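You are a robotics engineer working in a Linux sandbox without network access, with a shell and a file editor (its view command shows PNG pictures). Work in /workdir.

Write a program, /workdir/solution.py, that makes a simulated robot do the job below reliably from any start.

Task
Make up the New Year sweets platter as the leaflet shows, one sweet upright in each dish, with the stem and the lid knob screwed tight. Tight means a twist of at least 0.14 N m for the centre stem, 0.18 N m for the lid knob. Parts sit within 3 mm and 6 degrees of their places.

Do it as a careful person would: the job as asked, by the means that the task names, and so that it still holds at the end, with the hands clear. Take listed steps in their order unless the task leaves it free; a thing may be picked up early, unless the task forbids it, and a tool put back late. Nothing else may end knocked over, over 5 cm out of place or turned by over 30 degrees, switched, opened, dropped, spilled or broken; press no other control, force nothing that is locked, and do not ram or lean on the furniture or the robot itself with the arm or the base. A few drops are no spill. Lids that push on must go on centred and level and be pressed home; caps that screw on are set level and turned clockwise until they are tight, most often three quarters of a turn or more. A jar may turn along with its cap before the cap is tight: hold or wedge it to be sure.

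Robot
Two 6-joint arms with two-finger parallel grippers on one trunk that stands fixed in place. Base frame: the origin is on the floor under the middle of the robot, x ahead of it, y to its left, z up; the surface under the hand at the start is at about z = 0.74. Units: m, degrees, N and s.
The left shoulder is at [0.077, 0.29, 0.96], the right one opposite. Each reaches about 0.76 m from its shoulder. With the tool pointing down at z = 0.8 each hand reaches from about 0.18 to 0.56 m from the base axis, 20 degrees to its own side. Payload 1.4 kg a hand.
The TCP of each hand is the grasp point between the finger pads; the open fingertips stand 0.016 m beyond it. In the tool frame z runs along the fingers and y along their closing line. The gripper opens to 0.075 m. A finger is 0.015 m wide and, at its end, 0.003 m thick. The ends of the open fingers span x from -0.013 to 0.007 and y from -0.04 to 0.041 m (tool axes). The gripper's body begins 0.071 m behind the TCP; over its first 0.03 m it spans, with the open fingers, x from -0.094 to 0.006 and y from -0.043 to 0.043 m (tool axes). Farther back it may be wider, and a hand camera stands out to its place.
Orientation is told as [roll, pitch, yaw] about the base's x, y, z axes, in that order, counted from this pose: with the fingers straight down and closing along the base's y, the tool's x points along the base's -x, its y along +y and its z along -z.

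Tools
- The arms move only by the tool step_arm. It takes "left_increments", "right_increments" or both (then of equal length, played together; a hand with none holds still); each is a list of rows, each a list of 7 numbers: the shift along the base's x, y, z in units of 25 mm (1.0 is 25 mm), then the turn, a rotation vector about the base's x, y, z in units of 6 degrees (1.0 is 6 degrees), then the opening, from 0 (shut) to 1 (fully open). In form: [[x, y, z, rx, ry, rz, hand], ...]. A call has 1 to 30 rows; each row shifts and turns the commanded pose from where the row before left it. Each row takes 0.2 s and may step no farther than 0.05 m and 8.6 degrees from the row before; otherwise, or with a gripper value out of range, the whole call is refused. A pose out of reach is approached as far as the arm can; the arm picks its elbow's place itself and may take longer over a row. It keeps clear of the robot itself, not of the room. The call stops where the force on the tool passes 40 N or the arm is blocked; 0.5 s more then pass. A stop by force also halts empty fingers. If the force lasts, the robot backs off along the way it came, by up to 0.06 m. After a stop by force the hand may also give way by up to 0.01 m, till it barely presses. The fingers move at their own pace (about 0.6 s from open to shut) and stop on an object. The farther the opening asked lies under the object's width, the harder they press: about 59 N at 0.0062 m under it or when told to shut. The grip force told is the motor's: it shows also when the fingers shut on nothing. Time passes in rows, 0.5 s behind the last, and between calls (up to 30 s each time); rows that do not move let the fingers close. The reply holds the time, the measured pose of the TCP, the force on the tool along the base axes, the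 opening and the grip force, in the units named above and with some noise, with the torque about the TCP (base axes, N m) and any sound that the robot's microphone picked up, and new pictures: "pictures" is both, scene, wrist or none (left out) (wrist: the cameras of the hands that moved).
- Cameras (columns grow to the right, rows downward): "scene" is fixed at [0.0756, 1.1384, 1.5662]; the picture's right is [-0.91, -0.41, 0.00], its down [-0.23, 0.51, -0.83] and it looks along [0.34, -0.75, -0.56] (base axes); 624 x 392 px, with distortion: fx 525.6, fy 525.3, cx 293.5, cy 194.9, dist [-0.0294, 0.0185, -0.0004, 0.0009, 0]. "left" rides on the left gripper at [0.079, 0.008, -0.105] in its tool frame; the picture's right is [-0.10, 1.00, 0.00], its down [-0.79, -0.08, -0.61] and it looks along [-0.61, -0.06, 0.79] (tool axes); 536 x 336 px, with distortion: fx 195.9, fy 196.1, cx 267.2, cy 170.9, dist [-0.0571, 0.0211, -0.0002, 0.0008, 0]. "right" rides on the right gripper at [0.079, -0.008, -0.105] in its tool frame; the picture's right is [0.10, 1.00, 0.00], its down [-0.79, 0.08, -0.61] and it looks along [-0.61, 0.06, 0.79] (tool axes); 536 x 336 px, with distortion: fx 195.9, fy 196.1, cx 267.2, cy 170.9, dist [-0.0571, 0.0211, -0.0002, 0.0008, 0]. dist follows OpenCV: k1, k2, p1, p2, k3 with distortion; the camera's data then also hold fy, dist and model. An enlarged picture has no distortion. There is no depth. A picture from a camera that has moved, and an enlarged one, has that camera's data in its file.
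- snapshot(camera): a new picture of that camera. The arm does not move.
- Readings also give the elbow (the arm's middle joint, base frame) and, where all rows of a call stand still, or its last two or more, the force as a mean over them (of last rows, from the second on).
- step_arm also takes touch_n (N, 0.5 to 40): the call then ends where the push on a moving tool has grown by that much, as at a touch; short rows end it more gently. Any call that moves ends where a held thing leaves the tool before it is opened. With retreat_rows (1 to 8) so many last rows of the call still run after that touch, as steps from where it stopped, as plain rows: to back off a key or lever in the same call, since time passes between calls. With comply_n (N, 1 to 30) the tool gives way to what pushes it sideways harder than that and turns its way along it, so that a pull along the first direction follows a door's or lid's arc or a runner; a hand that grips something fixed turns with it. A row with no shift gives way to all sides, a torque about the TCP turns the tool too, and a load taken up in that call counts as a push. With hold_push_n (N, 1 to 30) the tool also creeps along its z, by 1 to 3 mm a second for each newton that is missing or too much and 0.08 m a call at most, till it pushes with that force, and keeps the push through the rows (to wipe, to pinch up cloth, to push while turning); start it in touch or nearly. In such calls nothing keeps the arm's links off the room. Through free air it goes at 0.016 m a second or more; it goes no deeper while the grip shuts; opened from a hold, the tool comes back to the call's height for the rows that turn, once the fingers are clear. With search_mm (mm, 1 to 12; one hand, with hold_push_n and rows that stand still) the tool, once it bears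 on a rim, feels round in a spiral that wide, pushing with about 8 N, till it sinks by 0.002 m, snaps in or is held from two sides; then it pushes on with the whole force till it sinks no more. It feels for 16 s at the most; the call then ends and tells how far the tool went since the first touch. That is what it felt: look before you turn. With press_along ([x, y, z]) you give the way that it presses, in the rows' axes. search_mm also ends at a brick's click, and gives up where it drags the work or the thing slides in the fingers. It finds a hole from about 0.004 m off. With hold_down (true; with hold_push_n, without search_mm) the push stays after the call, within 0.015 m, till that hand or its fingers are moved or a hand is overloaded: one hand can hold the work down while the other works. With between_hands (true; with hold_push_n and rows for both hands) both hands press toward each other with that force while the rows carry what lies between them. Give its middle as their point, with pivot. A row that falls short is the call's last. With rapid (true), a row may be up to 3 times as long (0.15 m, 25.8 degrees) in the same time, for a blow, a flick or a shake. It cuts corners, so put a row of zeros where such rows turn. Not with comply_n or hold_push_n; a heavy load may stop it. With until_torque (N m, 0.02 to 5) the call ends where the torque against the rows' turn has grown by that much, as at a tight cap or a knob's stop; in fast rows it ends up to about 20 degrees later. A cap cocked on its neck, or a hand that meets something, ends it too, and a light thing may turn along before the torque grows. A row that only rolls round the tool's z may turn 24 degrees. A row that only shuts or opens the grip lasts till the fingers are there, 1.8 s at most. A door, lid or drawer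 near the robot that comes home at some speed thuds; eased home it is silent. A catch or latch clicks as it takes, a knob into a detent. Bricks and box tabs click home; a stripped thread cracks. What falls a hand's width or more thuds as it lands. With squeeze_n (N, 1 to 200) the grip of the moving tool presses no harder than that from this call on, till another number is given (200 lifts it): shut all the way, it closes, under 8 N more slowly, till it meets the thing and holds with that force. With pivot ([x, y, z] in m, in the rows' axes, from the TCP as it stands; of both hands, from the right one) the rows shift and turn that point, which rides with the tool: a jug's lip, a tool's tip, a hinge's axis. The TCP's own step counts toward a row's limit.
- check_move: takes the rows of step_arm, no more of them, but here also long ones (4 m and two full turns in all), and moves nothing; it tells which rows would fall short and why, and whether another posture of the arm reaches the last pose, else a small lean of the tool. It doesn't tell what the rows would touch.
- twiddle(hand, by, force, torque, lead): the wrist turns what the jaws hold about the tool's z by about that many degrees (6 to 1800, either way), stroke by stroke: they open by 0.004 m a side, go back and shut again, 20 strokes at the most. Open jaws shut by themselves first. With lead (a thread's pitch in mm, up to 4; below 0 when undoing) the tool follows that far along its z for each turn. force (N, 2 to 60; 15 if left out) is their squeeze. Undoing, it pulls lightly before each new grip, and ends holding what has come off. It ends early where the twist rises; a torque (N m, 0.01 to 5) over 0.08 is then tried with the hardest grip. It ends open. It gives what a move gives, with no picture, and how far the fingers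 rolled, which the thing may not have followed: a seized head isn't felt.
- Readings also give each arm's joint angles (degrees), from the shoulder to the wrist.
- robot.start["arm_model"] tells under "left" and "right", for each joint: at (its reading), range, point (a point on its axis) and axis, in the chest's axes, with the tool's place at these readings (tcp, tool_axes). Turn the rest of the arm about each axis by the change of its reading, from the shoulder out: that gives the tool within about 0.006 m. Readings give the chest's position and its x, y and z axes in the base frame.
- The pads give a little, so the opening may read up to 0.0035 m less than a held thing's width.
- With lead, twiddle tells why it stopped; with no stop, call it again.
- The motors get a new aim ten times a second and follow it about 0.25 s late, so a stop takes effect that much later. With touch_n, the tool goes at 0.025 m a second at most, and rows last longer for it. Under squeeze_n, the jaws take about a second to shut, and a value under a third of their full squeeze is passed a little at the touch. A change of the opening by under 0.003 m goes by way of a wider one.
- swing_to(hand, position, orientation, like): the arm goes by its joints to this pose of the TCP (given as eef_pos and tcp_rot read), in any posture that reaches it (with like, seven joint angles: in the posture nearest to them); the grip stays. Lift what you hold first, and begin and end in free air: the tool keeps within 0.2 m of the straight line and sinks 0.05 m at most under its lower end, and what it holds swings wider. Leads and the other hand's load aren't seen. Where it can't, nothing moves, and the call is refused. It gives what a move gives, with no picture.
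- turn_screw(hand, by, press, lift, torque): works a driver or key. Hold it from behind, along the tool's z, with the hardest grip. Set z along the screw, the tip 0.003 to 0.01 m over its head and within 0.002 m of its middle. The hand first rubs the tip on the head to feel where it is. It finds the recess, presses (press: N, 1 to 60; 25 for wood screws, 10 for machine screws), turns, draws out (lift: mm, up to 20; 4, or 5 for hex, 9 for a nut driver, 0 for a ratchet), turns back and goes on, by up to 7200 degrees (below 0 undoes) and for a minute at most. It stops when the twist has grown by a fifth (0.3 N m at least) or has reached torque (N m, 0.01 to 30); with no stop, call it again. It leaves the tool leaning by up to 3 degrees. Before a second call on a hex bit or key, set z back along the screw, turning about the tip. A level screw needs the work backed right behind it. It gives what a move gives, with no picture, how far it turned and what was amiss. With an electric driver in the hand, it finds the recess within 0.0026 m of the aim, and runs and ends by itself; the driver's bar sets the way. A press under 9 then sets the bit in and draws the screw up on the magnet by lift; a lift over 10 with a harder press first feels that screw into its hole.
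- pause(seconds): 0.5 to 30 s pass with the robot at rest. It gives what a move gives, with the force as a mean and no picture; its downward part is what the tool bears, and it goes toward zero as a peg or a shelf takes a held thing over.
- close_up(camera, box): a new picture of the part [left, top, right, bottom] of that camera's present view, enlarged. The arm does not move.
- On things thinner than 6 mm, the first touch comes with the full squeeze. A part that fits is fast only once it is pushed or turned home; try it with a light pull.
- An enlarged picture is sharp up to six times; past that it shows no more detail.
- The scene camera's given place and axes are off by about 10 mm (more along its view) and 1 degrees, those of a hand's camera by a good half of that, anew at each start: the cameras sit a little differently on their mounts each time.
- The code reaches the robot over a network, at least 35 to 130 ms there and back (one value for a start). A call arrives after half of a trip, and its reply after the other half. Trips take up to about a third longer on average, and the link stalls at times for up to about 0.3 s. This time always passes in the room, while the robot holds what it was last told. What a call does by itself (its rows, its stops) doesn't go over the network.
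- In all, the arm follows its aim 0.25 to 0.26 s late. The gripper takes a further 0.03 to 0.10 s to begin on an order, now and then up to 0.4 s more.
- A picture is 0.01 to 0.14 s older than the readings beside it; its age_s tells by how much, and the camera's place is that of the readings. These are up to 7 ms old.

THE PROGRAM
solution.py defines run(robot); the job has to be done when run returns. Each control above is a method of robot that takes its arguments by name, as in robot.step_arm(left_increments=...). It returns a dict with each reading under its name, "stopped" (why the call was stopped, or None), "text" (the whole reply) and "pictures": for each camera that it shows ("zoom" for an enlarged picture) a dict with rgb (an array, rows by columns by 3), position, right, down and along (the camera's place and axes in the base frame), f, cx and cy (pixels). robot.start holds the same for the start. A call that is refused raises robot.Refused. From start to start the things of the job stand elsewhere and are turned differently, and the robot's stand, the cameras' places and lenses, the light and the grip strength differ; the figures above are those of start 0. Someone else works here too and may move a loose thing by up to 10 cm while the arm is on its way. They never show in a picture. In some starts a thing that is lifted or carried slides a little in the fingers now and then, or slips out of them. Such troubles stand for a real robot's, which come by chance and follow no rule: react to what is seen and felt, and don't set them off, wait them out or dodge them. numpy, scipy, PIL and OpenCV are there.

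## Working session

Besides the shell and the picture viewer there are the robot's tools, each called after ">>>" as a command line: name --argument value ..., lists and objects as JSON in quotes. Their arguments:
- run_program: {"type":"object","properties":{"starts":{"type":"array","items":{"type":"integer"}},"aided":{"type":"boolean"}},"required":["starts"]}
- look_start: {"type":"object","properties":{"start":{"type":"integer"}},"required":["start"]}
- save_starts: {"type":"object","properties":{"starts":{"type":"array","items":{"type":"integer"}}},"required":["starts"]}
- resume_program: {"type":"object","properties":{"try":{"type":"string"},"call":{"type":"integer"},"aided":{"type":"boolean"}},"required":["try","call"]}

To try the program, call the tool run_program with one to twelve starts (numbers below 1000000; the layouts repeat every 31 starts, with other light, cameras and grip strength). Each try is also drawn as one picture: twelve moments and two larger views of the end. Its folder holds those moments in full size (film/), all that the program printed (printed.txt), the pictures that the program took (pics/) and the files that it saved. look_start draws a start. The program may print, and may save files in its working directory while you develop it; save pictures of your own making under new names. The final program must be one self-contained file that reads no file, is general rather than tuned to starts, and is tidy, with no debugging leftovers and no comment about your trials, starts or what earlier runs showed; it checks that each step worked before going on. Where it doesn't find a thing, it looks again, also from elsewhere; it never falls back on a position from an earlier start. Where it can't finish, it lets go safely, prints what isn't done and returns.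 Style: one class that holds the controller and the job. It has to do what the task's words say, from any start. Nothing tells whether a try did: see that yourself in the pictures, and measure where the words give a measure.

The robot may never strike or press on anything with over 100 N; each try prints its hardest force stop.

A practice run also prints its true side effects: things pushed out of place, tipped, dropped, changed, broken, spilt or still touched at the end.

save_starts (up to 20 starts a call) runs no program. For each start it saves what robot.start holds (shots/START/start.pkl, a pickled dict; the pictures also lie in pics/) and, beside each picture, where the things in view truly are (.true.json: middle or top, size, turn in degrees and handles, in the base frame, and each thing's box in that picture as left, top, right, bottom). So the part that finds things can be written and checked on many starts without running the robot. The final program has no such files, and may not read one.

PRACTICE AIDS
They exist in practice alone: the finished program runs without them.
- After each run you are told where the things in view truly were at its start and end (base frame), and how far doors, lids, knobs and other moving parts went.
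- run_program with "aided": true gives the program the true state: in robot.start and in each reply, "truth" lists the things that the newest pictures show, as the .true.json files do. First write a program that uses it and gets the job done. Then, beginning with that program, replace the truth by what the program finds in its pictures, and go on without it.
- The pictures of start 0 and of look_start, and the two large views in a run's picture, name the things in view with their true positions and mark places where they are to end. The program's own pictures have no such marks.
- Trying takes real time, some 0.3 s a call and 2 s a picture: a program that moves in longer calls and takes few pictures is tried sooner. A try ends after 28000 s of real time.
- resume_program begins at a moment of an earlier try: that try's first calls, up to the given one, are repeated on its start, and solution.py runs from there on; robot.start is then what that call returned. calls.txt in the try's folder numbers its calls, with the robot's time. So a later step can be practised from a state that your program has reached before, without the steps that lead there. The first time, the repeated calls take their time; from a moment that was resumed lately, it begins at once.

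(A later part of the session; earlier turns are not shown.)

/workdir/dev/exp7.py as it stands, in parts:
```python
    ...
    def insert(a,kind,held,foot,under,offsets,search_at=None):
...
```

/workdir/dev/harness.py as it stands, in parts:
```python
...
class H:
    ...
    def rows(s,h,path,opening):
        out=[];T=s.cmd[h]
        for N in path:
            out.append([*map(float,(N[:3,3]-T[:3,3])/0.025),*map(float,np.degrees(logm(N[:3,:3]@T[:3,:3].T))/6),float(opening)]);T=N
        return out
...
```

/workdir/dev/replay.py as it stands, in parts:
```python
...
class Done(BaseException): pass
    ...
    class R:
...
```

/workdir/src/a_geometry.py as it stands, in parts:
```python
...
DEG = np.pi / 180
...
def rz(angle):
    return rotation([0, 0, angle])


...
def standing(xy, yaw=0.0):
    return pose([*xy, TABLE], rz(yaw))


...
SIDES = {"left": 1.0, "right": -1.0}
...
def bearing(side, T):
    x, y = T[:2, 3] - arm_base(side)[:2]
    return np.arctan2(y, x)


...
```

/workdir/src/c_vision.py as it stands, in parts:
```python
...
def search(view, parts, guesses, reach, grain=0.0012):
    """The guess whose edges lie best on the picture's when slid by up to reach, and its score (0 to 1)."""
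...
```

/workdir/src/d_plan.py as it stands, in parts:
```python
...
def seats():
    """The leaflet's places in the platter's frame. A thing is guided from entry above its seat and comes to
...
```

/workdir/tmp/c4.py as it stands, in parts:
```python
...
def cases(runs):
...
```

```bash
cd /workdir; cat src/c_vision.py
```

```text
# ---------------------------------------------------------------- measuring in pictures


def camera_pose(picture):
    U, _, V = np.linalg.svd(np.c_[picture["right"], picture["down"], picture["along"]])
    return pose(picture["position"], U @ V)


def lens_of(picture):
    return dict(focal=np.array([picture["f"], picture.get("fy", picture["f"])]),
                centre=np.array([picture["cx"], picture["cy"]]), size=np.array(picture["rgb"].shape[1::-1]),
                dist=np.array(picture.get("dist", np.zeros(5)), float))


def project(view, points):
    p = (np.asarray(points) - view.T[:3, 3]) @ view.T[:3, :3]
    x, y = p[..., 0] / np.maximum(p[..., 2], 1e-3), p[..., 1] / np.maximum(p[..., 2], 1e-3)
    k1, k2, p1, p2, k3 = view.dist
    r2 = np.minimum(x * x + y * y, 4.0)
    gain = 1 + r2 * (k1 + r2 * (k2 + r2 * k3))
    bent = x * gain + 2 * p1 * x * y + p2 * (r2 + 2 * x * x), y * gain + p1 * (r2 + 2 * y * y) + 2 * p2 * x * y
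    return np.stack(bent, -1) * view.focal + view.centre


def rays(view, pixels):
    K = np.array([[view.focal[0], 0, view.centre[0]], [0, view.focal[1], view.centre[1]], [0, 0, 1]])
    xy = cv2.undistortPoints(np.reshape(pixels, (-1, 1, 2)).astype(float), K, view.dist)[:, 0]
    return np.c_[xy, np.ones(len(xy))] @ view.T[:3, :3].T


def on_level(view, pixels, z):
    """Where the rays through these pixels meet the level z."""
    r = rays(view, pixels)
    return view.T[:3, 3] + r * ((z - view.T[2, 3]) / np.minimum(r[:, 2], -1e-3))[:, None]


def pixels_per_metre(view, T):
    return view.focal[0] / max(0.05, (T[:3, 3] - view.T[:3, 3]) @ view.T[:3, 2])


def sample(image, pixels):
    pixels = np.float32(pixels)
    return cv2.remap(image, pixels[..., 0], pixels[..., 1], cv2.INTER_LINEAR)


def paint(view, image, points, value, margin):
    """Fills the outline that these points have in the picture, widened by margin (pixels)."""
    hull = cv2.convexHull(np.int32(np.clip(project(view, points), -3000, 3000)))
    cv2.fillConvexPoly(image, hull, value)
    cv2.polylines(image, [hull], True, value, 2 * int(margin) + 1)


def beside_hand(view, tool, width):
    """1 where the picture shows something else than its own hand."""
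    free = np.pad(np.ones(np.subtract(view.image.shape[:2], 4), np.float32), 2)
    half = max(0.05, width / 2 + 0.035)
    for piece in finger_lumps(width) + [np.array([*product((-0.094, 0.008), (-half, half), (-0.09, -0.058))])]:
        paint(view, free, apply(tool, piece), 0, 0.009 * view.focal[0])
    return free


def edges_in(view, parts, T):
    """A thing's edge points, their pixels, the picture's direction in which the colour rises, the colour."""
    rows = edges(parts, apply(inverse(T), view.T[:3, 3]))
    points = apply(T, rows[:, :3])
    pixels = project(view, points)
    along, rise = (project(view, points + 1e-4 * rows[:, k:k + 3] @ T[:3, :3].T) - pixels for k in (3, 6))
    normals = unit(along[:, ::-1] * [1, -1] + 1e-12)
    return points, pixels, normals * np.sign((normals * rise).sum(1))[:, None], rows[:, 9:12]


def search(view, parts, guesses, reach, grain=0.0012):
    """The guess whose edges lie best on the picture's when slid by up to reach, and its score (0 to 1)."""
    density = pixels_per_metre(view, guesses[0])
    scale = min(1.0, 1 / (grain * density))
    span = int(reach * density * scale) + 1
    small = cv2.resize(view.image, None, fx=scale, fy=scale, interpolation=cv2.INTER_AREA)
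    small = cv2.GaussianBlur(small, (0, 0), 0.8)
    gain = cv2.resize(view.free, small.shape[1::-1]) / (cv2.GaussianBlur(small.mean(2), (0, 0), 2) + 20)
    slopes, best = {}, (-1, guesses[0])
    for T in guesses:
        _, pixels, normals, colours = edges_in(view, parts, T)
        total = np.zeros((2 * span + 1,) * 2, np.float32)
        corners = np.int32(np.round((pixels + 0.5) * scale - 0.5)) + span
        for (u, v), (nx, ny), colour in zip(corners, np.float32(normals), map(tuple, colours)):
            if colour not in slopes:
                slopes[colour] = [np.pad(g * gain / 0.04, 2 * span) for g in np.gradient(small @ np.float32(colour))]
            if 0 <= v < small.shape[0] + 2 * span and 0 <= u < small.shape[1] + 2 * span:
                gy, gx = (g[v:v + 2 * span + 1, u:u + 2 * span + 1] for g in slopes[colour])
                total += np.clip(gx * nx + gy * ny - 0.5 * np.abs(gx * ny - gy * nx), 0, 1)
        v, u = np.unravel_index(total.argmax(), total.shape)
        if total[v, u] / len(pixels) > best[0]:
            middle = T[:3, 3] + 0.02 * UP
            shifted = on_level(view, project(view, middle) + np.array([u - span, v - span]) / scale, middle[2])[0]
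            best = total[v, u] / len(pixels), pose(T[:3, 3] + shifted - middle, T[:3, :3])
    return best[1], best[0]


def fit(view, parts, T, spread, slack=0.002, cover=None):
    """Draws a thing's edges onto the picture's, from a pose that is at most about slack off.
    spread holds the six standard deviations by which the pose may leave T.
    cover tells for each pixel the height of the top of whatever else lies there."""
    density, start, prior = pixels_per_metre(view, T), T, np.diag(1 / np.square(spread))
    finest = max(1.0, 0.0003 * density)
    for window in np.r_[np.geomspace(max(2.0, slack * density), finest, 5), finest]:
        points, pixels, normals, colours = edges_in(view, parts, T)
        pitch = max(0.5, window / 6)
        offsets = np.arange(-int(2.5 * window / pitch) - 2, int(2.5 * window / pitch) + 3) * pitch
        lines = pixels[:, None] + normals[:, None] * offsets[:, None]
        along = normals[:, None, ::-1] * [1, -1]
        profiles = sum(sample(view.image, lines + k * 2 * pitch * along) for k in (-1, 0, 1)) / 3
        rise = np.gradient(np.einsum("nsk,nk->ns", profiles, colours), pitch, axis=1)
        rise /= (profiles.mean((1, 2)) + 20)[:, None]
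        free = sample(view.free, lines) > 0.99
        shown = free[:, len(offsets) // 2] & (cover is None or sample(cover, pixels[None])[0] < points[:, 2] + 0.004)
        before, here, after = rise[:, :-2], rise[:, 1:-1], rise[:, 2:]
        peaks = np.maximum(here, 0) * (here >= before) * (here >= after) * free[:, 1:-1] * shown[:, None]
        curvature = np.minimum(2 * (before + after) - 4 * here, -1e-9)
        places = offsets[1:-1] + pitch * np.clip((before - after) / curvature, -0.5, 0.5)
        J = np.stack([((project(view, apply(moved(T, 1e-5 * e) @ inverse(T), points)) - pixels) * normals).sum(1) / 1e-5
                      for e in np.eye(6)], 1)
        step, each = np.zeros(6), np.arange(len(points))
        for _ in range(4):
            pick = (peaks * np.exp(-0.5 * ((places - (J @ step)[:, None]) / window) ** 2)).argmax(1)
            found, strength = places[each, pick], peaks[each, pick]
            for _ in range(2):
                misfit = (found - J @ step) / (0.4 * window)
                weights = np.minimum(1, strength / 0.04) ** 2 / (1 + misfit ** 2) / (0.5 * window) ** 2
                information = J.T @ (J * weights[:, None])
                step = np.linalg.solve(information + prior, J.T @ (weights * found) - prior @ step_between(start, T))
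        T = moved(T, step)
    agree = (np.abs(found - J @ step) < 1.2 * finest) & (strength > 0.02)
    return SimpleNamespace(T=T, information=information, shown=shown.mean(), match=agree.sum() / max(12, shown.sum()))


def tints(view):
    """Masks of the picture's colours, judged against the table's wood."""
    levels = np.log(cv2.GaussianBlur(view.image, (0, 0), 0.8) + 8)
    red, yellow = levels[..., 0] - levels[..., 1], levels[..., 1] - levels[..., 2]
    wood = (np.abs(red - 0.1) < 0.17) & (np.abs(yellow - 0.28) < 0.17) & (levels[..., 1] > 4.3)
    if wood.any():
        red, yellow = red - np.median(red[wood]), yellow - np.median(yellow[wood])
    return dict(red=(red > 0.45) & (yellow < 0), green=red < -0.35, pale=(yellow < -0.055) & (np.abs(red + 0.1) < 0.1),
                gold=(yellow > 0.25) | ((yellow > 0.1) & (red > 0.12)))


def share_of(view, tint, points):
    return sample(np.float32(tints(view)[tint]), project(view, points)[None]).mean()


def patches(view, kind):
    """The places where the picture has a patch of this kind's colour and size, the clearest first."""
    (tint, radius, height), pitch = KINDS[kind].patch, 0.004
    x, y = np.mgrid[0.1:0.9:pitch, -0.8:0.85:pitch]
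    points = np.stack([x, y, np.full(x.shape, TABLE + height)], -1)
    pixels = project(view, points)
    seen = sample(view.free, pixels) * (np.linalg.norm(points - view.T[:3, 3], axis=-1) < 0.6)
    tinted = sample(np.float32(tints(view)[tint]), pixels) * seen
    inner, outer = (cv2.GaussianBlur(tinted, (0, 0), k * radius / pitch)
                    / np.maximum(cv2.GaussianBlur(seen, (0, 0), k * radius / pitch), 0.5) for k in (0.5, 1.2))
    excess = inner - outer
    peaks = (excess > 0.12) & (excess >= cv2.dilate(excess, np.ones((int(radius / pitch) * 2 + 1,) * 2)))
    return points[peaks][np.argsort(-excess[peaks])][:12] - height * UP


def turns_to_try(kind):
    folds = KINDS[kind].folds
    return [0.0] if folds == 24 else (np.arange(24 // folds) - 12 // folds) * 15 * DEG


def fit_nearby(view, parts, T, turns, reach, spread, cover=None, grain=0.0012):
    """The best fit from T turned by any of these angles and slid by up to reach; None if nothing lies there."""
    fits = []
    for sector in np.array_split(turns, 3 if len(turns) > 3 else 1):
        slid, score = search(view, parts, [moved(T, np.r_[0, 0, 0, 0, 0, a]) for a in sector], reach, grain)
        fits += [fit(view, parts, slid, spread, 0.0025, cover)] if score > 0.12 else []
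    return max(fits, key=lambda f: f.match, default=None)


def places_of(view, kind, room):
    """Those of the picture's patches for this kind that don't lie on the leaflet."""
    return [place for place in patches(view, kind)
            if clearance(room, np.linspace(view.T[:3, 3], place + 0.01 * UP, 40)) > 0]


def candidates(view, kind, room):
    """Fits of an upright thing of this kind to the picture's patches."""
    spread, reach = [0.005, 0.005, 0.002, 0.01, 0.01, yaw_spread(kind)], 0.3 * KINDS[kind].patch[1] + 0.005
    fits = [fit_nearby(view, alone(kind), pose(place), turns_to_try(kind), reach, spread, grain=0.0017)
            for place in places_of(view, kind, room)]
    return [f for f in fits if f and f.shown > 0.5]


def yaw_spread(kind, T=np.eye(4)):
    return 1e-4 if KINDS[kind].folds == 24 and lean_of(T) < 15 * DEG else 0.15


def fit_together(views, covers, kind, T, firm):
    """Fits a thing to several views at once, at a firm lean or a free one. Tells its pose and how well that suits."""
    for slack, give in ((0.004, 0.15), (0.002, 0.1), (0.0015, 0.01)):
        spread = [give / 30 + 0.0007] * 3 + [0.005 if firm else give] * 2 + [min(give, yaw_spread(kind, T))]
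        fits = [fit(view, alone(kind), T, spread, slack, cover) for view, cover in zip(views, covers)]
        weights = [np.linalg.inv(np.linalg.inv(f.information + np.eye(6)) + np.diag(np.repeat([0.001, 0.03], 3) ** 2))
                   * f.match ** 2 for f in fits]
        T = moved(T, np.linalg.solve(sum(weights) + np.diag(1 / np.square(spread)),
                                     sum(W @ step_between(T, f.T) for W, f in zip(weights, fits))))
    return T, sum(f.match * f.shown for f in fits) / max(0.4 * len(fits), sum(f.shown for f in fits))


def triangulated(views, kind, place, turn):
    """Where the views together show a thing that is turned in this way, and how clearly."""
    reach = 0.014 + KINDS[kind].radius / 4
    slid = [search(view, alone(kind), [lying(kind, place, *turn)], reach, 0.0015) for view in views]
    sights = [unit(apply(T, middle_of(kind)) - view.T[:3, 3]) for view, (T, _) in zip(views, slid)]
    across = [(np.eye(3) - np.outer(sight, sight)) * score for sight, (_, score) in zip(sights, slid)]
    crossing = np.linalg.solve(sum(across) + 1e-3 * np.eye(3),
                               sum(A @ view.T[:3, 3] for A, view in zip(across, views)) + 1e-3 * place)
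    return lying(kind, crossing, *turn), sum(score for _, score in slid)


def attitude(views, covers, kind, place):
    """The pose of a thing that stands, leans or lies with its middle near this place, and how well it suits.
    Poses in which the thing can rest are preferred."""
    def likelihood(fitted):
        T, match = fitted
        unrest = np.abs(lean_of(T) / DEG - [0, *LEANS.get(kind, ())]).min()
        sunk = (laid(kind, T)[2, 3] if kind in SMALL else TABLE) - T[2, 3]
        return match - 0.005 * min(unrest, 16) - 30 * max(0, sunk - 0.004)

    fits = []
    for lean in LEANS_TO_TRY[kind]:
        if lean == 0:
            turns = [(yaw, 0) for yaw in turns_to_try(kind)]
        elif kind in DISHES:
            turns = np.array([(yaw, lean, spin) for yaw in range(0, 360, 60) for spin in range(0, 360, 20)]) * DEG
        else:
            count = 1 if lean == 180 else 8 if lean < 30 and kind != "ingot" else 18
            turns = [(yaw, lean * DEG) for yaw in np.arange(count) * 2 * np.pi / count]
        tries = sorted((triangulated(views, kind, place, turn) for turn in turns), key=lambda item: -item[1])
        fits += [fit_together(views, covers, kind, T, lean == 0) for T, _ in tries[:2 + len(tries) // 6][:6]]
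    return max(fits, key=likelihood)


def settled(kind, T, bare):
    """A measured pose, set square where it nearly is, and onto the table where that is bare or near."""
    lean, middle = lean_of(T), apply(T, middle_of(kind))
    if lean < (14 if kind in SMALL else 3) * DEG:
        T = lying(kind, middle, heading(T), 0)
        return standing(middle[:2], heading(T)) if bare or T[2, 3] < TABLE + 0.0045 else T
    if KINDS[kind].folds == 24:
        T = lying(kind, middle, np.arctan2(T[0, 2], -T[1, 2]), lean)
    return laid(kind, T) if kind in SMALL and (bare or T[2, 3] < laid(kind, T)[2, 3] + 0.004) else T


def doubt_of(view, kind, fitted, in_depth):
    """A fit's covariance, which allows for blur and for errors of shape, these as a share of its distance."""
    ray, small = fitted.T[:3, 3] - view.T[:3, 3], kind in SMALL
    noise = np.linalg.inv(fitted.information + np.diag([1, 1, 1] + [1e4 if small else 1] * 2 + [1]))
    noise += np.diag(np.square([0.0004] * 3 + [1.0 if small else 0.006] * 2 + [0.006]))
    blur = 0.2 / (KINDS[kind].radius * pixels_per_metre(view, fitted.T))
    noise[:3, :3] += np.outer(ray, ray) * (in_depth + blur) ** 2
    return noise


def sighting(view, thing, fitted):
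    """A fit and its weight in the camera's frame."""
    in_depth = 0.032 if thing.kind in SMALL else 0.012 if thing.kind == "lid" else 0.002
    axes, weight = np.kron(np.eye(2), view.T[:3, :3]), np.linalg.inv(doubt_of(view, thing.kind, fitted, in_depth))
    return SimpleNamespace(view=view, thing=thing, T=inverse(view.T) @ fitted.T, weight=axes.T @ weight @ axes)
```

```bash
cd /workdir; cat > tmp/s2.py <<'EOF'
import sys;sys.path.insert(0,'/workdir/dev')
from quick import *
import re
num=lambda s:np.array([float(x) for x in re.findall(r'-?\d+\.?\d*',s)])
S=seats();rows={'jelly':[],'ingot':[]};cases=[]
for f in sorted(glob.glob(f'/workdir/runs/{sys.argv[1]}_start*/out.txt')):
    L=open(f).read().split('\n');cur=None;run=f.split('/')[-2]
    for i,l in enumerate(L):
        if ' carry ' in l:
            m=re.search(r'carry (\w+) (\w+)#.* to \[(.*?)\] (\w+) strain \S+ tilt (\S+)',l);cur=dict(side=m[1],kind=m[2],goal=num(m[3]),tilt=float(m[5])) if m[4]=='seat' and m[2] in rows else None
        elif cur and 'look_after -> platter' in l and 'no truth' not in l:
            m=re.search(r'platter \[(.*?)\] err mm \[(.*?)\] z \S+ yaw (\S+)',l);cur['P']=num(m[1]);cur['Pe']=num(m[2]);cur['Py']=float(m[3])
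        elif cur and 'look_after -> '+cur['kind'] in l and 'P' in cur and 'no truth' not in l:
            m=re.search(r'\[(.*?)\] err mm \[(.*?)\]',l);est=num(m[1])[:2];true=est-num(m[2])
            P=standing(cur['P'][:2]/1e3,cur['P'][3]*DEG);s=min((s for s in S if s.kind==cur['kind']),key=lambda s:np.linalg.norm((P@s.T)[:2,3]*1e3-cur['goal'][:2]))
            G=P@s.T;R=rz(bearing(cur['side'],G))[:2,:2];g=G[:2,3]*1e3
            Pt=standing((cur['P'][:2]-cur['Pe'])/1e3,(cur['P'][3]-cur['Py'])*DEG);gt=(Pt@s.T)[:2,3]*1e3
            sg=np.array([1,SIDES[cur['side']]]);ok='check_seat' in L[i+1]
            e=R.T@(est-g)*sg;t=R.T@(true-gt)*sg
            if ok: 
                k=num(L[i+1].split(cur['kind'])[1])
            rows[cur['kind']].append(np.r_[t,e,e-t,ok,cur['tilt']]);cases.append((run,int(l.split()[0]),cur['kind'],cur['side'],ok));cur=None
pickle.dump(cases,open('/workdir/tmp/sweet_cases_%s.pkl'%sys.argv[1],'wb'))
for k,v in rows.items():
    v=np.array(v);print(k,len(v),'true(r,t) est(r,t) est-true(r,t) ok\n mean',v.mean(0).round(2),'\n sd  ',v.std(0).round(2))
    print(v[(np.hypot(v[:,0],v[:,1])>2.3)|(v[:,6]==0)].round(1))
EOF
python3 tmp/s2.py 024; grep -h VERDICT runs/024_start*/out.txt | cut -c1-200; grep -n "seats" -A25 src/d_plan.py src/b_shapes.py | grep -A25 "def seats" | head -50
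```

```text
jelly 37 true(r,t) est(r,t) est-true(r,t) ok
 mean [-0.29 -0.36 -0.22 -0.34  0.07  0.02  0.97 16.22] 
 sd   [1.1  1.25 0.81 0.73 0.89 1.11 0.16 5.86]
[[-1.9 -2.8 -1.7 -1.   0.2  1.8  1.  10. ]
 [-1.5  2.9 -0.3 -0.1  1.2 -3.   0.  20. ]
 [ 1.2 -3.   0.7 -1.8 -0.6  1.3  1.  20. ]
 [-2.   1.7 -1.5  0.5  0.5 -1.1  1.   0. ]]
ingot 40 true(r,t) est(r,t) est-true(r,t) ok
 mean [-0.48  0.1  -0.23 -0.36  0.26 -0.46  0.9  13.5 ] 
 sd   [1.49 0.87 1.42 0.45 0.82 0.98 0.3  5.27]
[[ 1.8 -0.2  1.5 -0.  -0.3  0.2  0.  10. ]
 [-2.8  0.1 -2.4 -0.4  0.4 -0.5  1.  20. ]
 [ 2.3  1.5  2.5 -1.1  0.2 -2.5  0.  10. ]
 [-3.4 -0.6 -2.7 -0.6  0.7 -0.   0.  20. ]
 [-2.9  0.  -3.3 -0.7 -0.4 -0.7  1.  10. ]
 [-0.6  2.9 -0.7 -0.3 -0.2 -3.3  1.  10. ]
 [-3.3 -1.7 -2.5 -0.7  0.8  0.9  1.  10. ]
 [-3.4 -0.4 -1.2 -0.4  2.2  0.   1.  10. ]
 [ 2.2  1.2  1.2  0.  -1.  -1.2  1.  20. ]
 [ 2.4 -0.1  3.   0.1  0.7  0.2  0.  10. ]
 [-2.1  0.8 -1.8 -0.1  0.4 -0.9  1.  20. ]]
 941 1821.4  VERDICT 1 bad: st 0.0, li 1.0, kn 0.0, cr 0.5, je 2.1, gr 0.3, in 1.9, cr 1.3, je 1.2, gr 1.5, in 0.7, cr 1.9, je 3.2 BAD z0 y0 t0, gr 1.0, in 1.2
 999 1849.1  VERDICT 0 bad: st 0.0, li 1.0, kn 0.0, cr 1.7, je 2.2, gr 1.6, in 0.3, cr 1.2, je 1.2, gr 1.4, in 1.7, cr 2.3, je 1.7, gr 0.8, in 2.0
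1083 2027.2  VERDICT 0 bad: st 0.0, li 1.0, kn 0.0, cr 1.4, je 1.5, gr 0.5, in 2.5, cr 0.9, je 1.8, gr 1.4, in 2.4, cr 1.0, je 1.2, gr 0.3, in 0.9
1079 2001.0  VERDICT 0 bad: st 0.0, li 1.0, kn 0.0, cr 1.4, je 0.8, gr 1.9, in 0.8, cr 1.0, je 0.8, gr 1.1, in 0.8, cr 0.9, je 0.4, gr 1.3, in 2.3
1022 1848.2  VERDICT 0 bad: st 0.0, li 2.2, kn 0.0, cr 0.8, je 1.2, gr 0.3, in 0.4, cr 0.8, je 0.7, gr 0.8, in 0.9, cr 1.8, je 2.3, gr 2.1, in 2.0
1157 2082.1  VERDICT 0 bad: st 0.0, li 1.0, kn 0.0, cr 1.4, je 1.0, gr 0.2, in 0.4, cr 2.0, je 0.8, gr 2.1, in 1.2, cr 1.8, je 2.8, gr 1.7, in 2.9
1143 2156.0  VERDICT 0 bad: st 0.0, li 1.0, kn 0.0, cr 1.4, je 2.1, gr 1.2, in 1.3, cr 0.9, je 1.8, gr 1.5, in 1.3, cr 0.8, je 1.9, gr 1.7, in 0.6
1004 1873.9  VERDICT 1 bad: st 0.0, li 1.0, kn 0.0, cr 0.6, je 1.1, gr 0.3, in 0.4, cr 1.5, je 3.2 BAD z0 y0 t0, gr 0.7, in 2.1, cr 0.3, je 0.7, gr 1.8, in 2.3
1192 2168.3  VERDICT 0 bad: st 0.0, li 0.0, kn 0.0, cr 0.8, je 0.9, gr 0.8, in 1.4, cr 1.8, je 0.7, gr 0.8, in 0.3, cr 1.8, je 1.4, gr 1.4, in 1.9
1327 2355.6  VERDICT 0 bad: st 0.0, li 1.4, kn 0.0, cr 1.3, je 2.0, gr 0.5, in 0.7, cr 1.6, je 1.9, gr 1.6, in 1.5, cr 0.9, je 1.0, gr 1.5, in 0.2
1154 2103.4  VERDICT 0 bad: st 0.0, li 1.0, kn 0.0, cr 0.8, je 2.0, gr 1.2, in 1.4, cr 0.3, je 0.3, gr 0.8, in 2.3, cr 0.3, je 2.0, gr 0.3, in 1.3
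1019 1866.2  VERDICT 0 bad: st 0.0, li 1.4, kn 0.0, cr 0.9, je 1.9, gr 0.1, in 2.4, cr 1.0, je 1.5, gr 0.9, in 2.8, cr 2.0, je 1.7, gr 1.3, in 1.3
src/d_plan.py:101:def seats():
src/d_plan.py-102-    """The leaflet's places in the platter's frame. A thing is guided from entry above its seat and comes to
src/d_plan.py-103-    rest at rest above it."""
src/d_plan.py-104-    def seat(kind, T, entry=0.0, rest=0.0):
src/d_plan.py-105-        return SimpleNamespace(kind=kind, T=T, entry=entry, rest=rest, thing=None)
src/d_plan.py-106-
src/d_plan.py-107-    found = [seat("stem", pose(HUB_TOP * UP), STUD_LENGTH, THREAD_LENGTH),
src/d_plan.py-108-             seat("lid", pose(RIM_TOP * UP), BOSS_TOP - LID_TOP + STUD_LENGTH),
src/d_plan.py-109-             seat("knob", pose((RIM_TOP + BOSS_TOP) * UP), STUD_LENGTH, THREAD_LENGTH)]
src/d_plan.py-110-    for k in range(6):
src/d_plan.py-111-        bay = pose(FLOOR * UP, rz(k * 60 * DEG)) @ pose([DISH_MIDDLE + 0.001, 0, 0])
src/d_plan.py-112-        found += [seat(DISHES[k % 2], bay, RIB_TOP - FLOOR),
src/d_plan.py-113-                  seat(SWEETS[k % 2], bay @ pose([0.0055, 0, DISH_FLOOR], rz(np.pi / 2)))]
src/d_plan.py-114-    return found
src/d_plan.py-115-
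src/d_plan.py-116-
```

```bash
cd /workdir; cat src/b_shapes.py; python3 - <<'EOF'
import pickle
D=pickle.load(open('/workdir/runs/024_start62/log.pkl','rb'))
for t in D['log'][-1][2]['truth']: print(t)
EOF
```

```text
# ---------------------------------------------------------------- the things and the hand
# A thing's frame has its origin under its middle, with z up. A dish's x points to its curved wall,
# an ingot's x along its length and the platter's x through a bay that takes a cream dish.

PLATTER_RADIUS, RIM_BORE, RIM_TOP, RIB_TOP, FLOOR, HUB_TOP = 0.1189, 0.1108, 0.0157, 0.0142, 0.006, 0.0115
DISH_ARC, DISH_MIDDLE, DISH_FLAT, DISH_GAP, DISH_WALL, DISH_TOP = 0.1074, 0.0655, 0.0236, 0.0021, 0.0026, 0.024
DISH_FLOOR, LID_TOP, BOSS_TOP, STUD_LENGTH, THREAD_LENGTH = 0.004, 0.038, 0.051, 0.0125, 0.004
LEAFLET_FOOT = np.array([[0.15, 0.21, 0], [0, 0.21, 0], [0, -0.21, 0], [0.15, -0.21, 0]])
DISHES, SWEETS, SMALL = ("cream", "green"), ("jelly", "ingot"), ("jelly", "ingot", "stem", "knob")
LEANS = dict(jelly=(77, 180), ingot=(75, 142), stem=(90,), knob=(90,))  # at which a fallen thing comes to rest
LEANS_TO_TRY = dict(cream=(0, 16), green=(0, 16), lid=(0, 10), stem=(0, 25, 60, 90), knob=(0, 35, 90),
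                    jelly=(0, 25, 50, 77, 110, 145, 180), ingot=(0, 25, 50, 75, 110, 142))

# socket: the height of the part that meets its seat first; leeway: how far off it may land and still go in;
# folds: in how many turns it looks the same; patch: the tint, radius and height of its telling colour.
KINDS = {key: SimpleNamespace(name=name, count=count, radius=radius, weight=weight, socket=socket, leeway=leeway,
                              folds=folds, patch=patch)
         for key, name, count, radius, weight, socket, leeway, folds, patch in [
    ("platter", "platter", 1, 0.119, 0, 0, 0.003, 6, ("red", 0.11, 0.01)),
    ("stem", "centre stem", 1, 0.013, 0.54, 0, 0.0009, 24, ("gold", 0.014, 0.022)),
    ("cream", "cream dish", 3, 0.058, 0.41, 0, 0.0014, 1, ("pale", 0.04, 0.015)),
    ("green", "green dish", 3, 0.058, 0.41, 0, 0.0014, 1, ("green", 0.04, 0.015)),
    ("jelly", "jelly cup", 3, 0.022, 0.46, 0, 0.002, 24, ("gold", 0.018, 0.025)),
    ("ingot", "chocolate ingot", 3, 0.024, 0.6, 0, 0.002, 2, ("gold", 0.018, 0.016)),
    ("lid", "lid", 1, 0.118, 1.5, LID_TOP, 0.0015, 24, ("red", 0.014, 0.046)),
    ("knob", "lid knob", 1, 0.014, 0.4, 0, 0.0009, 24, ("gold", 0.014, 0.013))]}

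# Mixes of red, green and blue that rise into a thing, whatever lies behind it.
RED, GOLD, WHITE = (0.7, -0.7, 0), (0, 1, -1.3), (-0.3, 0.3, 1)
GREEN, ORANGE, GREY = (-1, 0.8, 0.2), (0.7, 0, -1), (-1, -0.5, 2)
LIGHT, DARK, LIT_RED, LIT_GREEN = (0.4, 0.7, 0.7), (-0.4, -0.7, -0.7), (1, -0.2, -0.2), (0.2, 1, 0.6)


def ring(radius, z, across=None, corners=48):
    a = np.linspace(0, 2 * np.pi, corners + 1)
    return np.c_[radius * np.cos(a), (across or radius) * np.sin(a), np.full(len(a), z)]


def dome(radius, z0, z1):
    return [ring(radius * np.cos(a), z0 + (z1 - z0) * np.sin(a)) for a in (0, 0.3, 0.6, 0.9, 1.2, 1.5)]


def petal(inset, z):
    """A dish's outline, anticlockwise."""
    radius, flat, gap = DISH_ARC - inset, DISH_FLAT + inset, DISH_GAP + inset
    half = (flat / 2 - gap) / np.cos(30 * DEG)
    a = np.linspace(-1, 1, 25) * (30 * DEG - np.arcsin(gap / radius))
    xy = np.vstack([[flat, -half], np.c_[radius * np.cos(a), radius * np.sin(a)], [flat, half], [flat, -half]])
    return np.c_[xy - [DISH_MIDDLE, 0], np.full(len(xy), z)]


def trace(line, count):
    """Evenly spaced points along a line of corners, and its direction at each."""
    s = np.r_[0, np.cumsum(np.linalg.norm(np.diff(line, axis=0), axis=1))]
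    at = (np.arange(count) + 0.5) / count * s[-1]
    ahead, here, behind = (np.transpose([np.interp(at + d * s[-1] / count, s, c) for c in line.T])
                           for d in (0.3, 0, -0.3))
    return here, unit(ahead - behind)


def crease(line, count, colour, sign=1, facing=(-2, 2)):
    """Edge rows along a level line: point, direction, the way the colour rises, the colour,
    and the range in which the line's right-hand side must face the eye for the edge to show."""
    points, along = trace(line, count)
    return np.c_[points, along, sign * np.cross(UP, along), np.tile(np.r_[colour, facing], (count, 1))]


def lump(lines, colour, count):
    """A convex body whose outline is an edge."""
    return np.vstack(lines), colour, count


# A finger's cuts: tool z, its two edges in x, its inner and outer face beyond half the opening.
FINGER = np.array([[0.016, 0.0052, -0.0069, 0.0003, 0.0029], [-0.007, 0.006, -0.0255, 0.0003, 0.0062],
                   [-0.032, 0.006, -0.0524, 0.003, 0.02], [-0.06, 0.006, -0.08, 0.003, 0.03]])


def finger_lumps(width, pieces=3):
    cuts = [[[x, width / 2 + y, z] for x, y in product(sizes[:2], sizes[2:])] for z, *sizes in FINGER]
    return [np.vstack(cuts[k:k + 2]) * [1, side, 1] for k in range(pieces) for side in (1, -1)]


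def hand_points(width, stroke=0.0):
    """Points all over the hand and its camera, and where its fingers go to close by stroke, in the tool's frame."""
    def block(*spans, pitch=0.011):
        axes = [np.linspace(low, high, int((high - low) / pitch) + 2) for low, high in spans]
        return np.stack(np.meshgrid(*axes), -1).reshape(-1, 3)

    cuts = [[np.interp(-z, -FINGER[:, 0], sizes) for sizes in FINGER.T] for z in np.arange(0.016, -0.06, -0.005)]
    finger = np.vstack([block((x1, x0), (y0 - stroke / 2, y1), (z, z), pitch=0.006)
                        for z, x0, x1, y0, y1 in cuts])
    finger += [0, width / 2, 0]
    half = max(0.05, width / 2 + 0.033)
    return np.vstack([finger, finger * [1, -1, 1], block((-0.094, 0.006), (-half, half), (-0.07, -0.06)),
                      block((-0.075, -0.013), (-0.031, 0.031), (-0.2, -0.08), pitch=0.03),
                      block((0.0, 0.102), (-0.023, 0.023), (-0.133, -0.103), pitch=0.016)])


def looks():
    """For each kind, its creases and its lumps."""
    rim, bore = petal(0, DISH_TOP), petal(DISH_WALL, DISH_TOP)
    edge, turned_to, turned_away = ring(PLATTER_RADIUS, RIM_TOP, corners=120), (0.15, 2), (-2, -0.1)
    ribs = [crease(np.array([[r0, y, RIB_TOP], [r1, y, RIB_TOP]]) @ rz(a).T, 12, LIGHT, 1, turned_to)
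            for a in np.arange(30, 360, 60) * DEG for r0, r1, y in ((0.026, 0.1, -0.0004), (0.1, 0.026, 0.0004))]
    return dict(
        platter=([crease(edge, 110, RED, 1, (-2, 0.05)), crease(edge, 110, LIT_RED, 1, (0.2, 2)),
                  crease(ring(RIM_BORE, RIM_TOP, corners=120), 90, LIGHT, -1, (-2, -0.2)),
                  crease(ring(0.0201, HUB_TOP), 24, LIGHT, 1, turned_to), *ribs], []),
        cream=([crease(rim, 80, WHITE), crease(bore, 70, LIGHT, -1, turned_away)], []),
        green=([crease(rim, 80, GREEN, 1, (-2, 0.1)), crease(rim, 80, LIT_GREEN, 1, (0.1, 2)),
                crease(bore, 70, LIT_GREEN, -1, turned_away), crease(petal(0, 0.002), 40, GREEN, 1, turned_to)], []),
        jelly=([crease(ring(0.022, 0.032), 36, WHITE), crease(ring(0.0182, 0.032), 30, ORANGE)],
               [lump([ring(0.0146, 0), ring(0.0195, 0.03)], ORANGE, 40),
                lump([ring(0.022, 0.032), ring(0.022, 0.031)], None, 0)]),
        ingot=([], [lump([ring(0.0168, 0, 0.0111), ring(0.021, 0.0167, 0.0139)], GOLD, 50),
                    lump([ring(0.024, 0.0202, 0.0165), ring(0.0213, 0.0222, 0.0149)], GOLD, 60),
                    lump(dome(0.0108, 0.0202, 0.031), GOLD, 30)]),
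        knob=([], [lump([ring(0.0137, 0), ring(0.0137, 0.0132), *dome(0.0129, 0.0132, 0.026)], GOLD, 60)]),
        stem=([], [lump([ring(0.01215, 0), ring(0.01215, 0.039)], GOLD, 60),
                   lump([ring(0.0028, 0.039), ring(0.0028, 0.066), ring(0.0015, 0.068)], GREY, 24)]),
        lid=([crease(ring(0.0039, BOSS_TOP), 10, RED, -1)],
             [lump([ring(0.015, LID_TOP), ring(0.015, BOSS_TOP)], RED, 36)]),
        skirt=([], [lump([ring(r, z, corners=120) for r, z in ((0.1179, 0), (0.1179, 0.0337), (0.109, LID_TOP))],
                         GREY, 90)]),
        leaflet=([crease(LEAFLET_FOOT, 120, GREY)], []),
        fingers=([], [lump([piece], DARK, 50) for piece in finger_lumps(0.075)]))


def reliefs():
    """For each kind, level lines with their width as seen from above; no width means filled."""
    dish = [(petal(0, 0.003), 0), (petal(DISH_WALL / 2, DISH_TOP), DISH_WALL)]
    platter = [(ring(PLATTER_RADIUS, FLOOR), 0), (ring(0.115, RIM_TOP), 0.008), (ring(0.003, 0.024), 0)]
    ribs = [(np.array([[0, 0, RIB_TOP], [RIM_BORE, 0, RIB_TOP]]) @ rz(a * DEG).T, 0.003) for a in range(30, 360, 60)]
    return dict(platter=platter + ribs, cream=dish, green=dish, jelly=[(ring(0.022, 0.032), 0)],
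                ingot=[(ring(0.024, 0.022, 0.0165), 0), (ring(0.011, 0.031), 0)], knob=[(ring(0.014, 0.026), 0)],
                stem=[(ring(0.0124, 0.039), 0), (ring(0.003, 0.068), 0)],
                lid=[(ring(0.118, LID_TOP), 0), (ring(0.015, BOSS_TOP), 0)])


LOOKS, RELIEFS = looks(), reliefs()


def body_points(kind):
    """Points round a thing's top and foot."""
    top = np.vstack([trace(line, 40)[0] for line, _ in RELIEFS[kind]])
    return np.vstack([top, top * [1, 1, 0]])


def middle_of(kind):
    return KINDS[kind].patch[2] * UP


def laid(kind, T):
    """A small thing's pose, raised or lowered until it touches the table."""
    return raised(T, TABLE - min(apply(T, points)[:, 2].min() for points, _, _ in LOOKS[kind][1]))


def lying(kind, place, yaw, lean, spin=0.0):
    """The pose of a thing that is spun about its z and then tipped, with its middle at this place."""
    return pose(place, rz(yaw) @ rx(lean) @ rz(spin)) @ pose(-middle_of(kind))


def contours(eye, creases, lumps):
    """The edge rows that a thing shows to an eye: the outline of its lumps, and its creases."""
    ahead = unit(-eye)
    across = unit(np.cross(ahead, [0.01, 0.02, 1]))
    axes = np.c_[across, np.cross(ahead, across), ahead]

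    def flat(points):
        p = (points - eye) @ axes
        return p[:, :2] / np.maximum(p[:, 2:], 1e-3)

    def beside(points, hull):
        sides, offsets = unit(np.diff(flat(hull), axis=0)), flat(points)[:, None] - flat(hull)[:-1]
        return (sides[:, 0] * offsets[..., 1] - sides[:, 1] * offsets[..., 0]).min(1) < -0.001

    hulls = [p[cv2.convexHull(np.float32(1000 * flat(p)), returnPoints=False)[:, 0]] for p, _, _ in lumps]
    hulls, rows = [np.vstack([h, h[:1]]) for h in hulls], []
    for hull, (body, colour, count) in zip(hulls, lumps):
        if colour is not None:
            points, along = trace(hull, count)
            shown = np.all([np.ones(count), *(beside(points, other) for other in hulls if other is not hull)], axis=0)
            rows.append(np.c_[points, along, unit(body.mean(0) - points), np.tile(colour, (count, 1))][shown])
    for c in creases:
        facing = (np.cross(c[:, 3:6], UP) * unit(eye - c[:, :3])).sum(1)
        shown = beside(c[:, :3], hulls[0]) if hulls and eye[2] < c[0, 2] else True
        rows.append(c[shown & (facing > c[:, 12]) & (facing <= c[:, 13]), :12])
    return np.vstack(rows)


def edges(parts, eye):
    """The edges that a rigid group of (look, pose) shows to an eye, both in the group's frame."""
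    rows = []
    for look, T in parts:
        e = contours(apply(inverse(T), eye), *LOOKS[look])
        rows.append(np.c_[apply(T, e[:, :3]), e[:, 3:6] @ T[:3, :3].T, e[:, 6:9] @ T[:3, :3].T, e[:, 9:]])
    return np.vstack(rows)


def alone(kind):
    return [(look, np.eye(4)) for look in (("lid", "skirt") if kind == "lid" else (kind,))]


{'name': 'round platter', 'centre': [0.437, 0.023, 0.752], 'size': [0.238, 0.238, 0.024], 'yaw': -89.0, 'tilt': 0, 'foot_top_z': [0.74, 0.764]}
{'name': 'cream petal dish', 'centre': [0.503, 0.024, 0.758], 'size': [0.104, 0.084, 0.024], 'yaw': -89.0, 'tilt': 0, 'foot_top_z': [0.746, 0.77]}
{'name': 'jelly cup', 'centre': [0.507, 0.025, 0.766], 'size': [0.044, 0.044, 0.032], 'yaw': 80.0, 'tilt': 0, 'foot_top_z': [0.75, 0.782]}
{'name': 'green petal dish', 'centre': [0.469, 0.081, 0.758], 'size': [0.104, 0.084, 0.024], 'yaw': -29.0, 'tilt': 0, 'foot_top_z': [0.746, 0.77]}
{'name': 'chocolate ingot', 'centre': [0.365, 0.021, 0.765], 'size': [0.048, 0.033, 0.031], 'yaw': 91.0, 'tilt': 0, 'foot_top_z': [0.75, 0.781]}
{'name': 'cream petal dish', 'centre': [0.403, -0.036, 0.758], 'size': [0.104, 0.084, 0.024], 'yaw': 151.0, 'tilt': 0, 'foot_top_z': [0.746, 0.77]}
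{'name': 'jelly cup', 'centre': [0.399, 0.084, 0.766], 'size': [0.044, 0.044, 0.032], 'yaw': -139.0, 'tilt': 0, 'foot_top_z': [0.75, 0.782]}
{'name': 'green petal dish', 'centre': [0.369, 0.022, 0.758], 'size': [0.104, 0.084, 0.024], 'yaw': 91.0, 'tilt': 0, 'foot_top_z': [0.746, 0.77]}
{'name': 'chocolate ingot', 'centre': [0.475, -0.038, 0.765], 'size': [0.048, 0.033, 0.031], 'yaw': -150.0, 'tilt': 0, 'foot_top_z': [0.75, 0.781]}
{'name': 'cream petal dish', 'centre': [0.402, 0.079, 0.758], 'size': [0.104, 0.084, 0.024], 'yaw': 31.0, 'tilt': 0, 'foot_top_z': [0.746, 0.77]}
{'name': 'jelly cup', 'centre': [0.399, -0.039, 0.766], 'size': [0.044, 0.044, 0.032], 'yaw': 85.0, 'tilt': 0, 'foot_top_z': [0.75, 0.782]}
{'name': 'green petal dish', 'centre': [0.471, -0.035, 0.758], 'size': [0.104, 0.084, 0.024], 'yaw': -150.0, 'tilt': 0, 'foot_top_z': [0.746, 0.77]}
{'name': 'chocolate ingot', 'centre': [0.47, 0.086, 0.765], 'size': [0.048, 0.033, 0.031], 'yaw': 154.0, 'tilt': 0, 'foot_top_z': [0.75, 0.781]}
{'name': 'platter lid', 'centre': [0.436, 0.023, 0.782], 'size': [0.236, 0.232, 0.051], 'yaw': -6.0, 'tilt': 0, 'foot_top_z': [0.757, 0.808]}
{'name': 'centre stem', 'centre': [0.437, 0.023, 0.786], 'size': [0.025, 0.025, 0.068], 'yaw': -63.0, 'tilt': 0, 'foot_top_z': [0.752, 0.82]}
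{'name': 'lid knob', 'centre': [0.437, 0.023, 0.821], 'size': [0.028, 0.028, 0.026], 'yaw': 23.0, 'tilt': 0, 'foot_top_z': [0.808, 0.834]}
```

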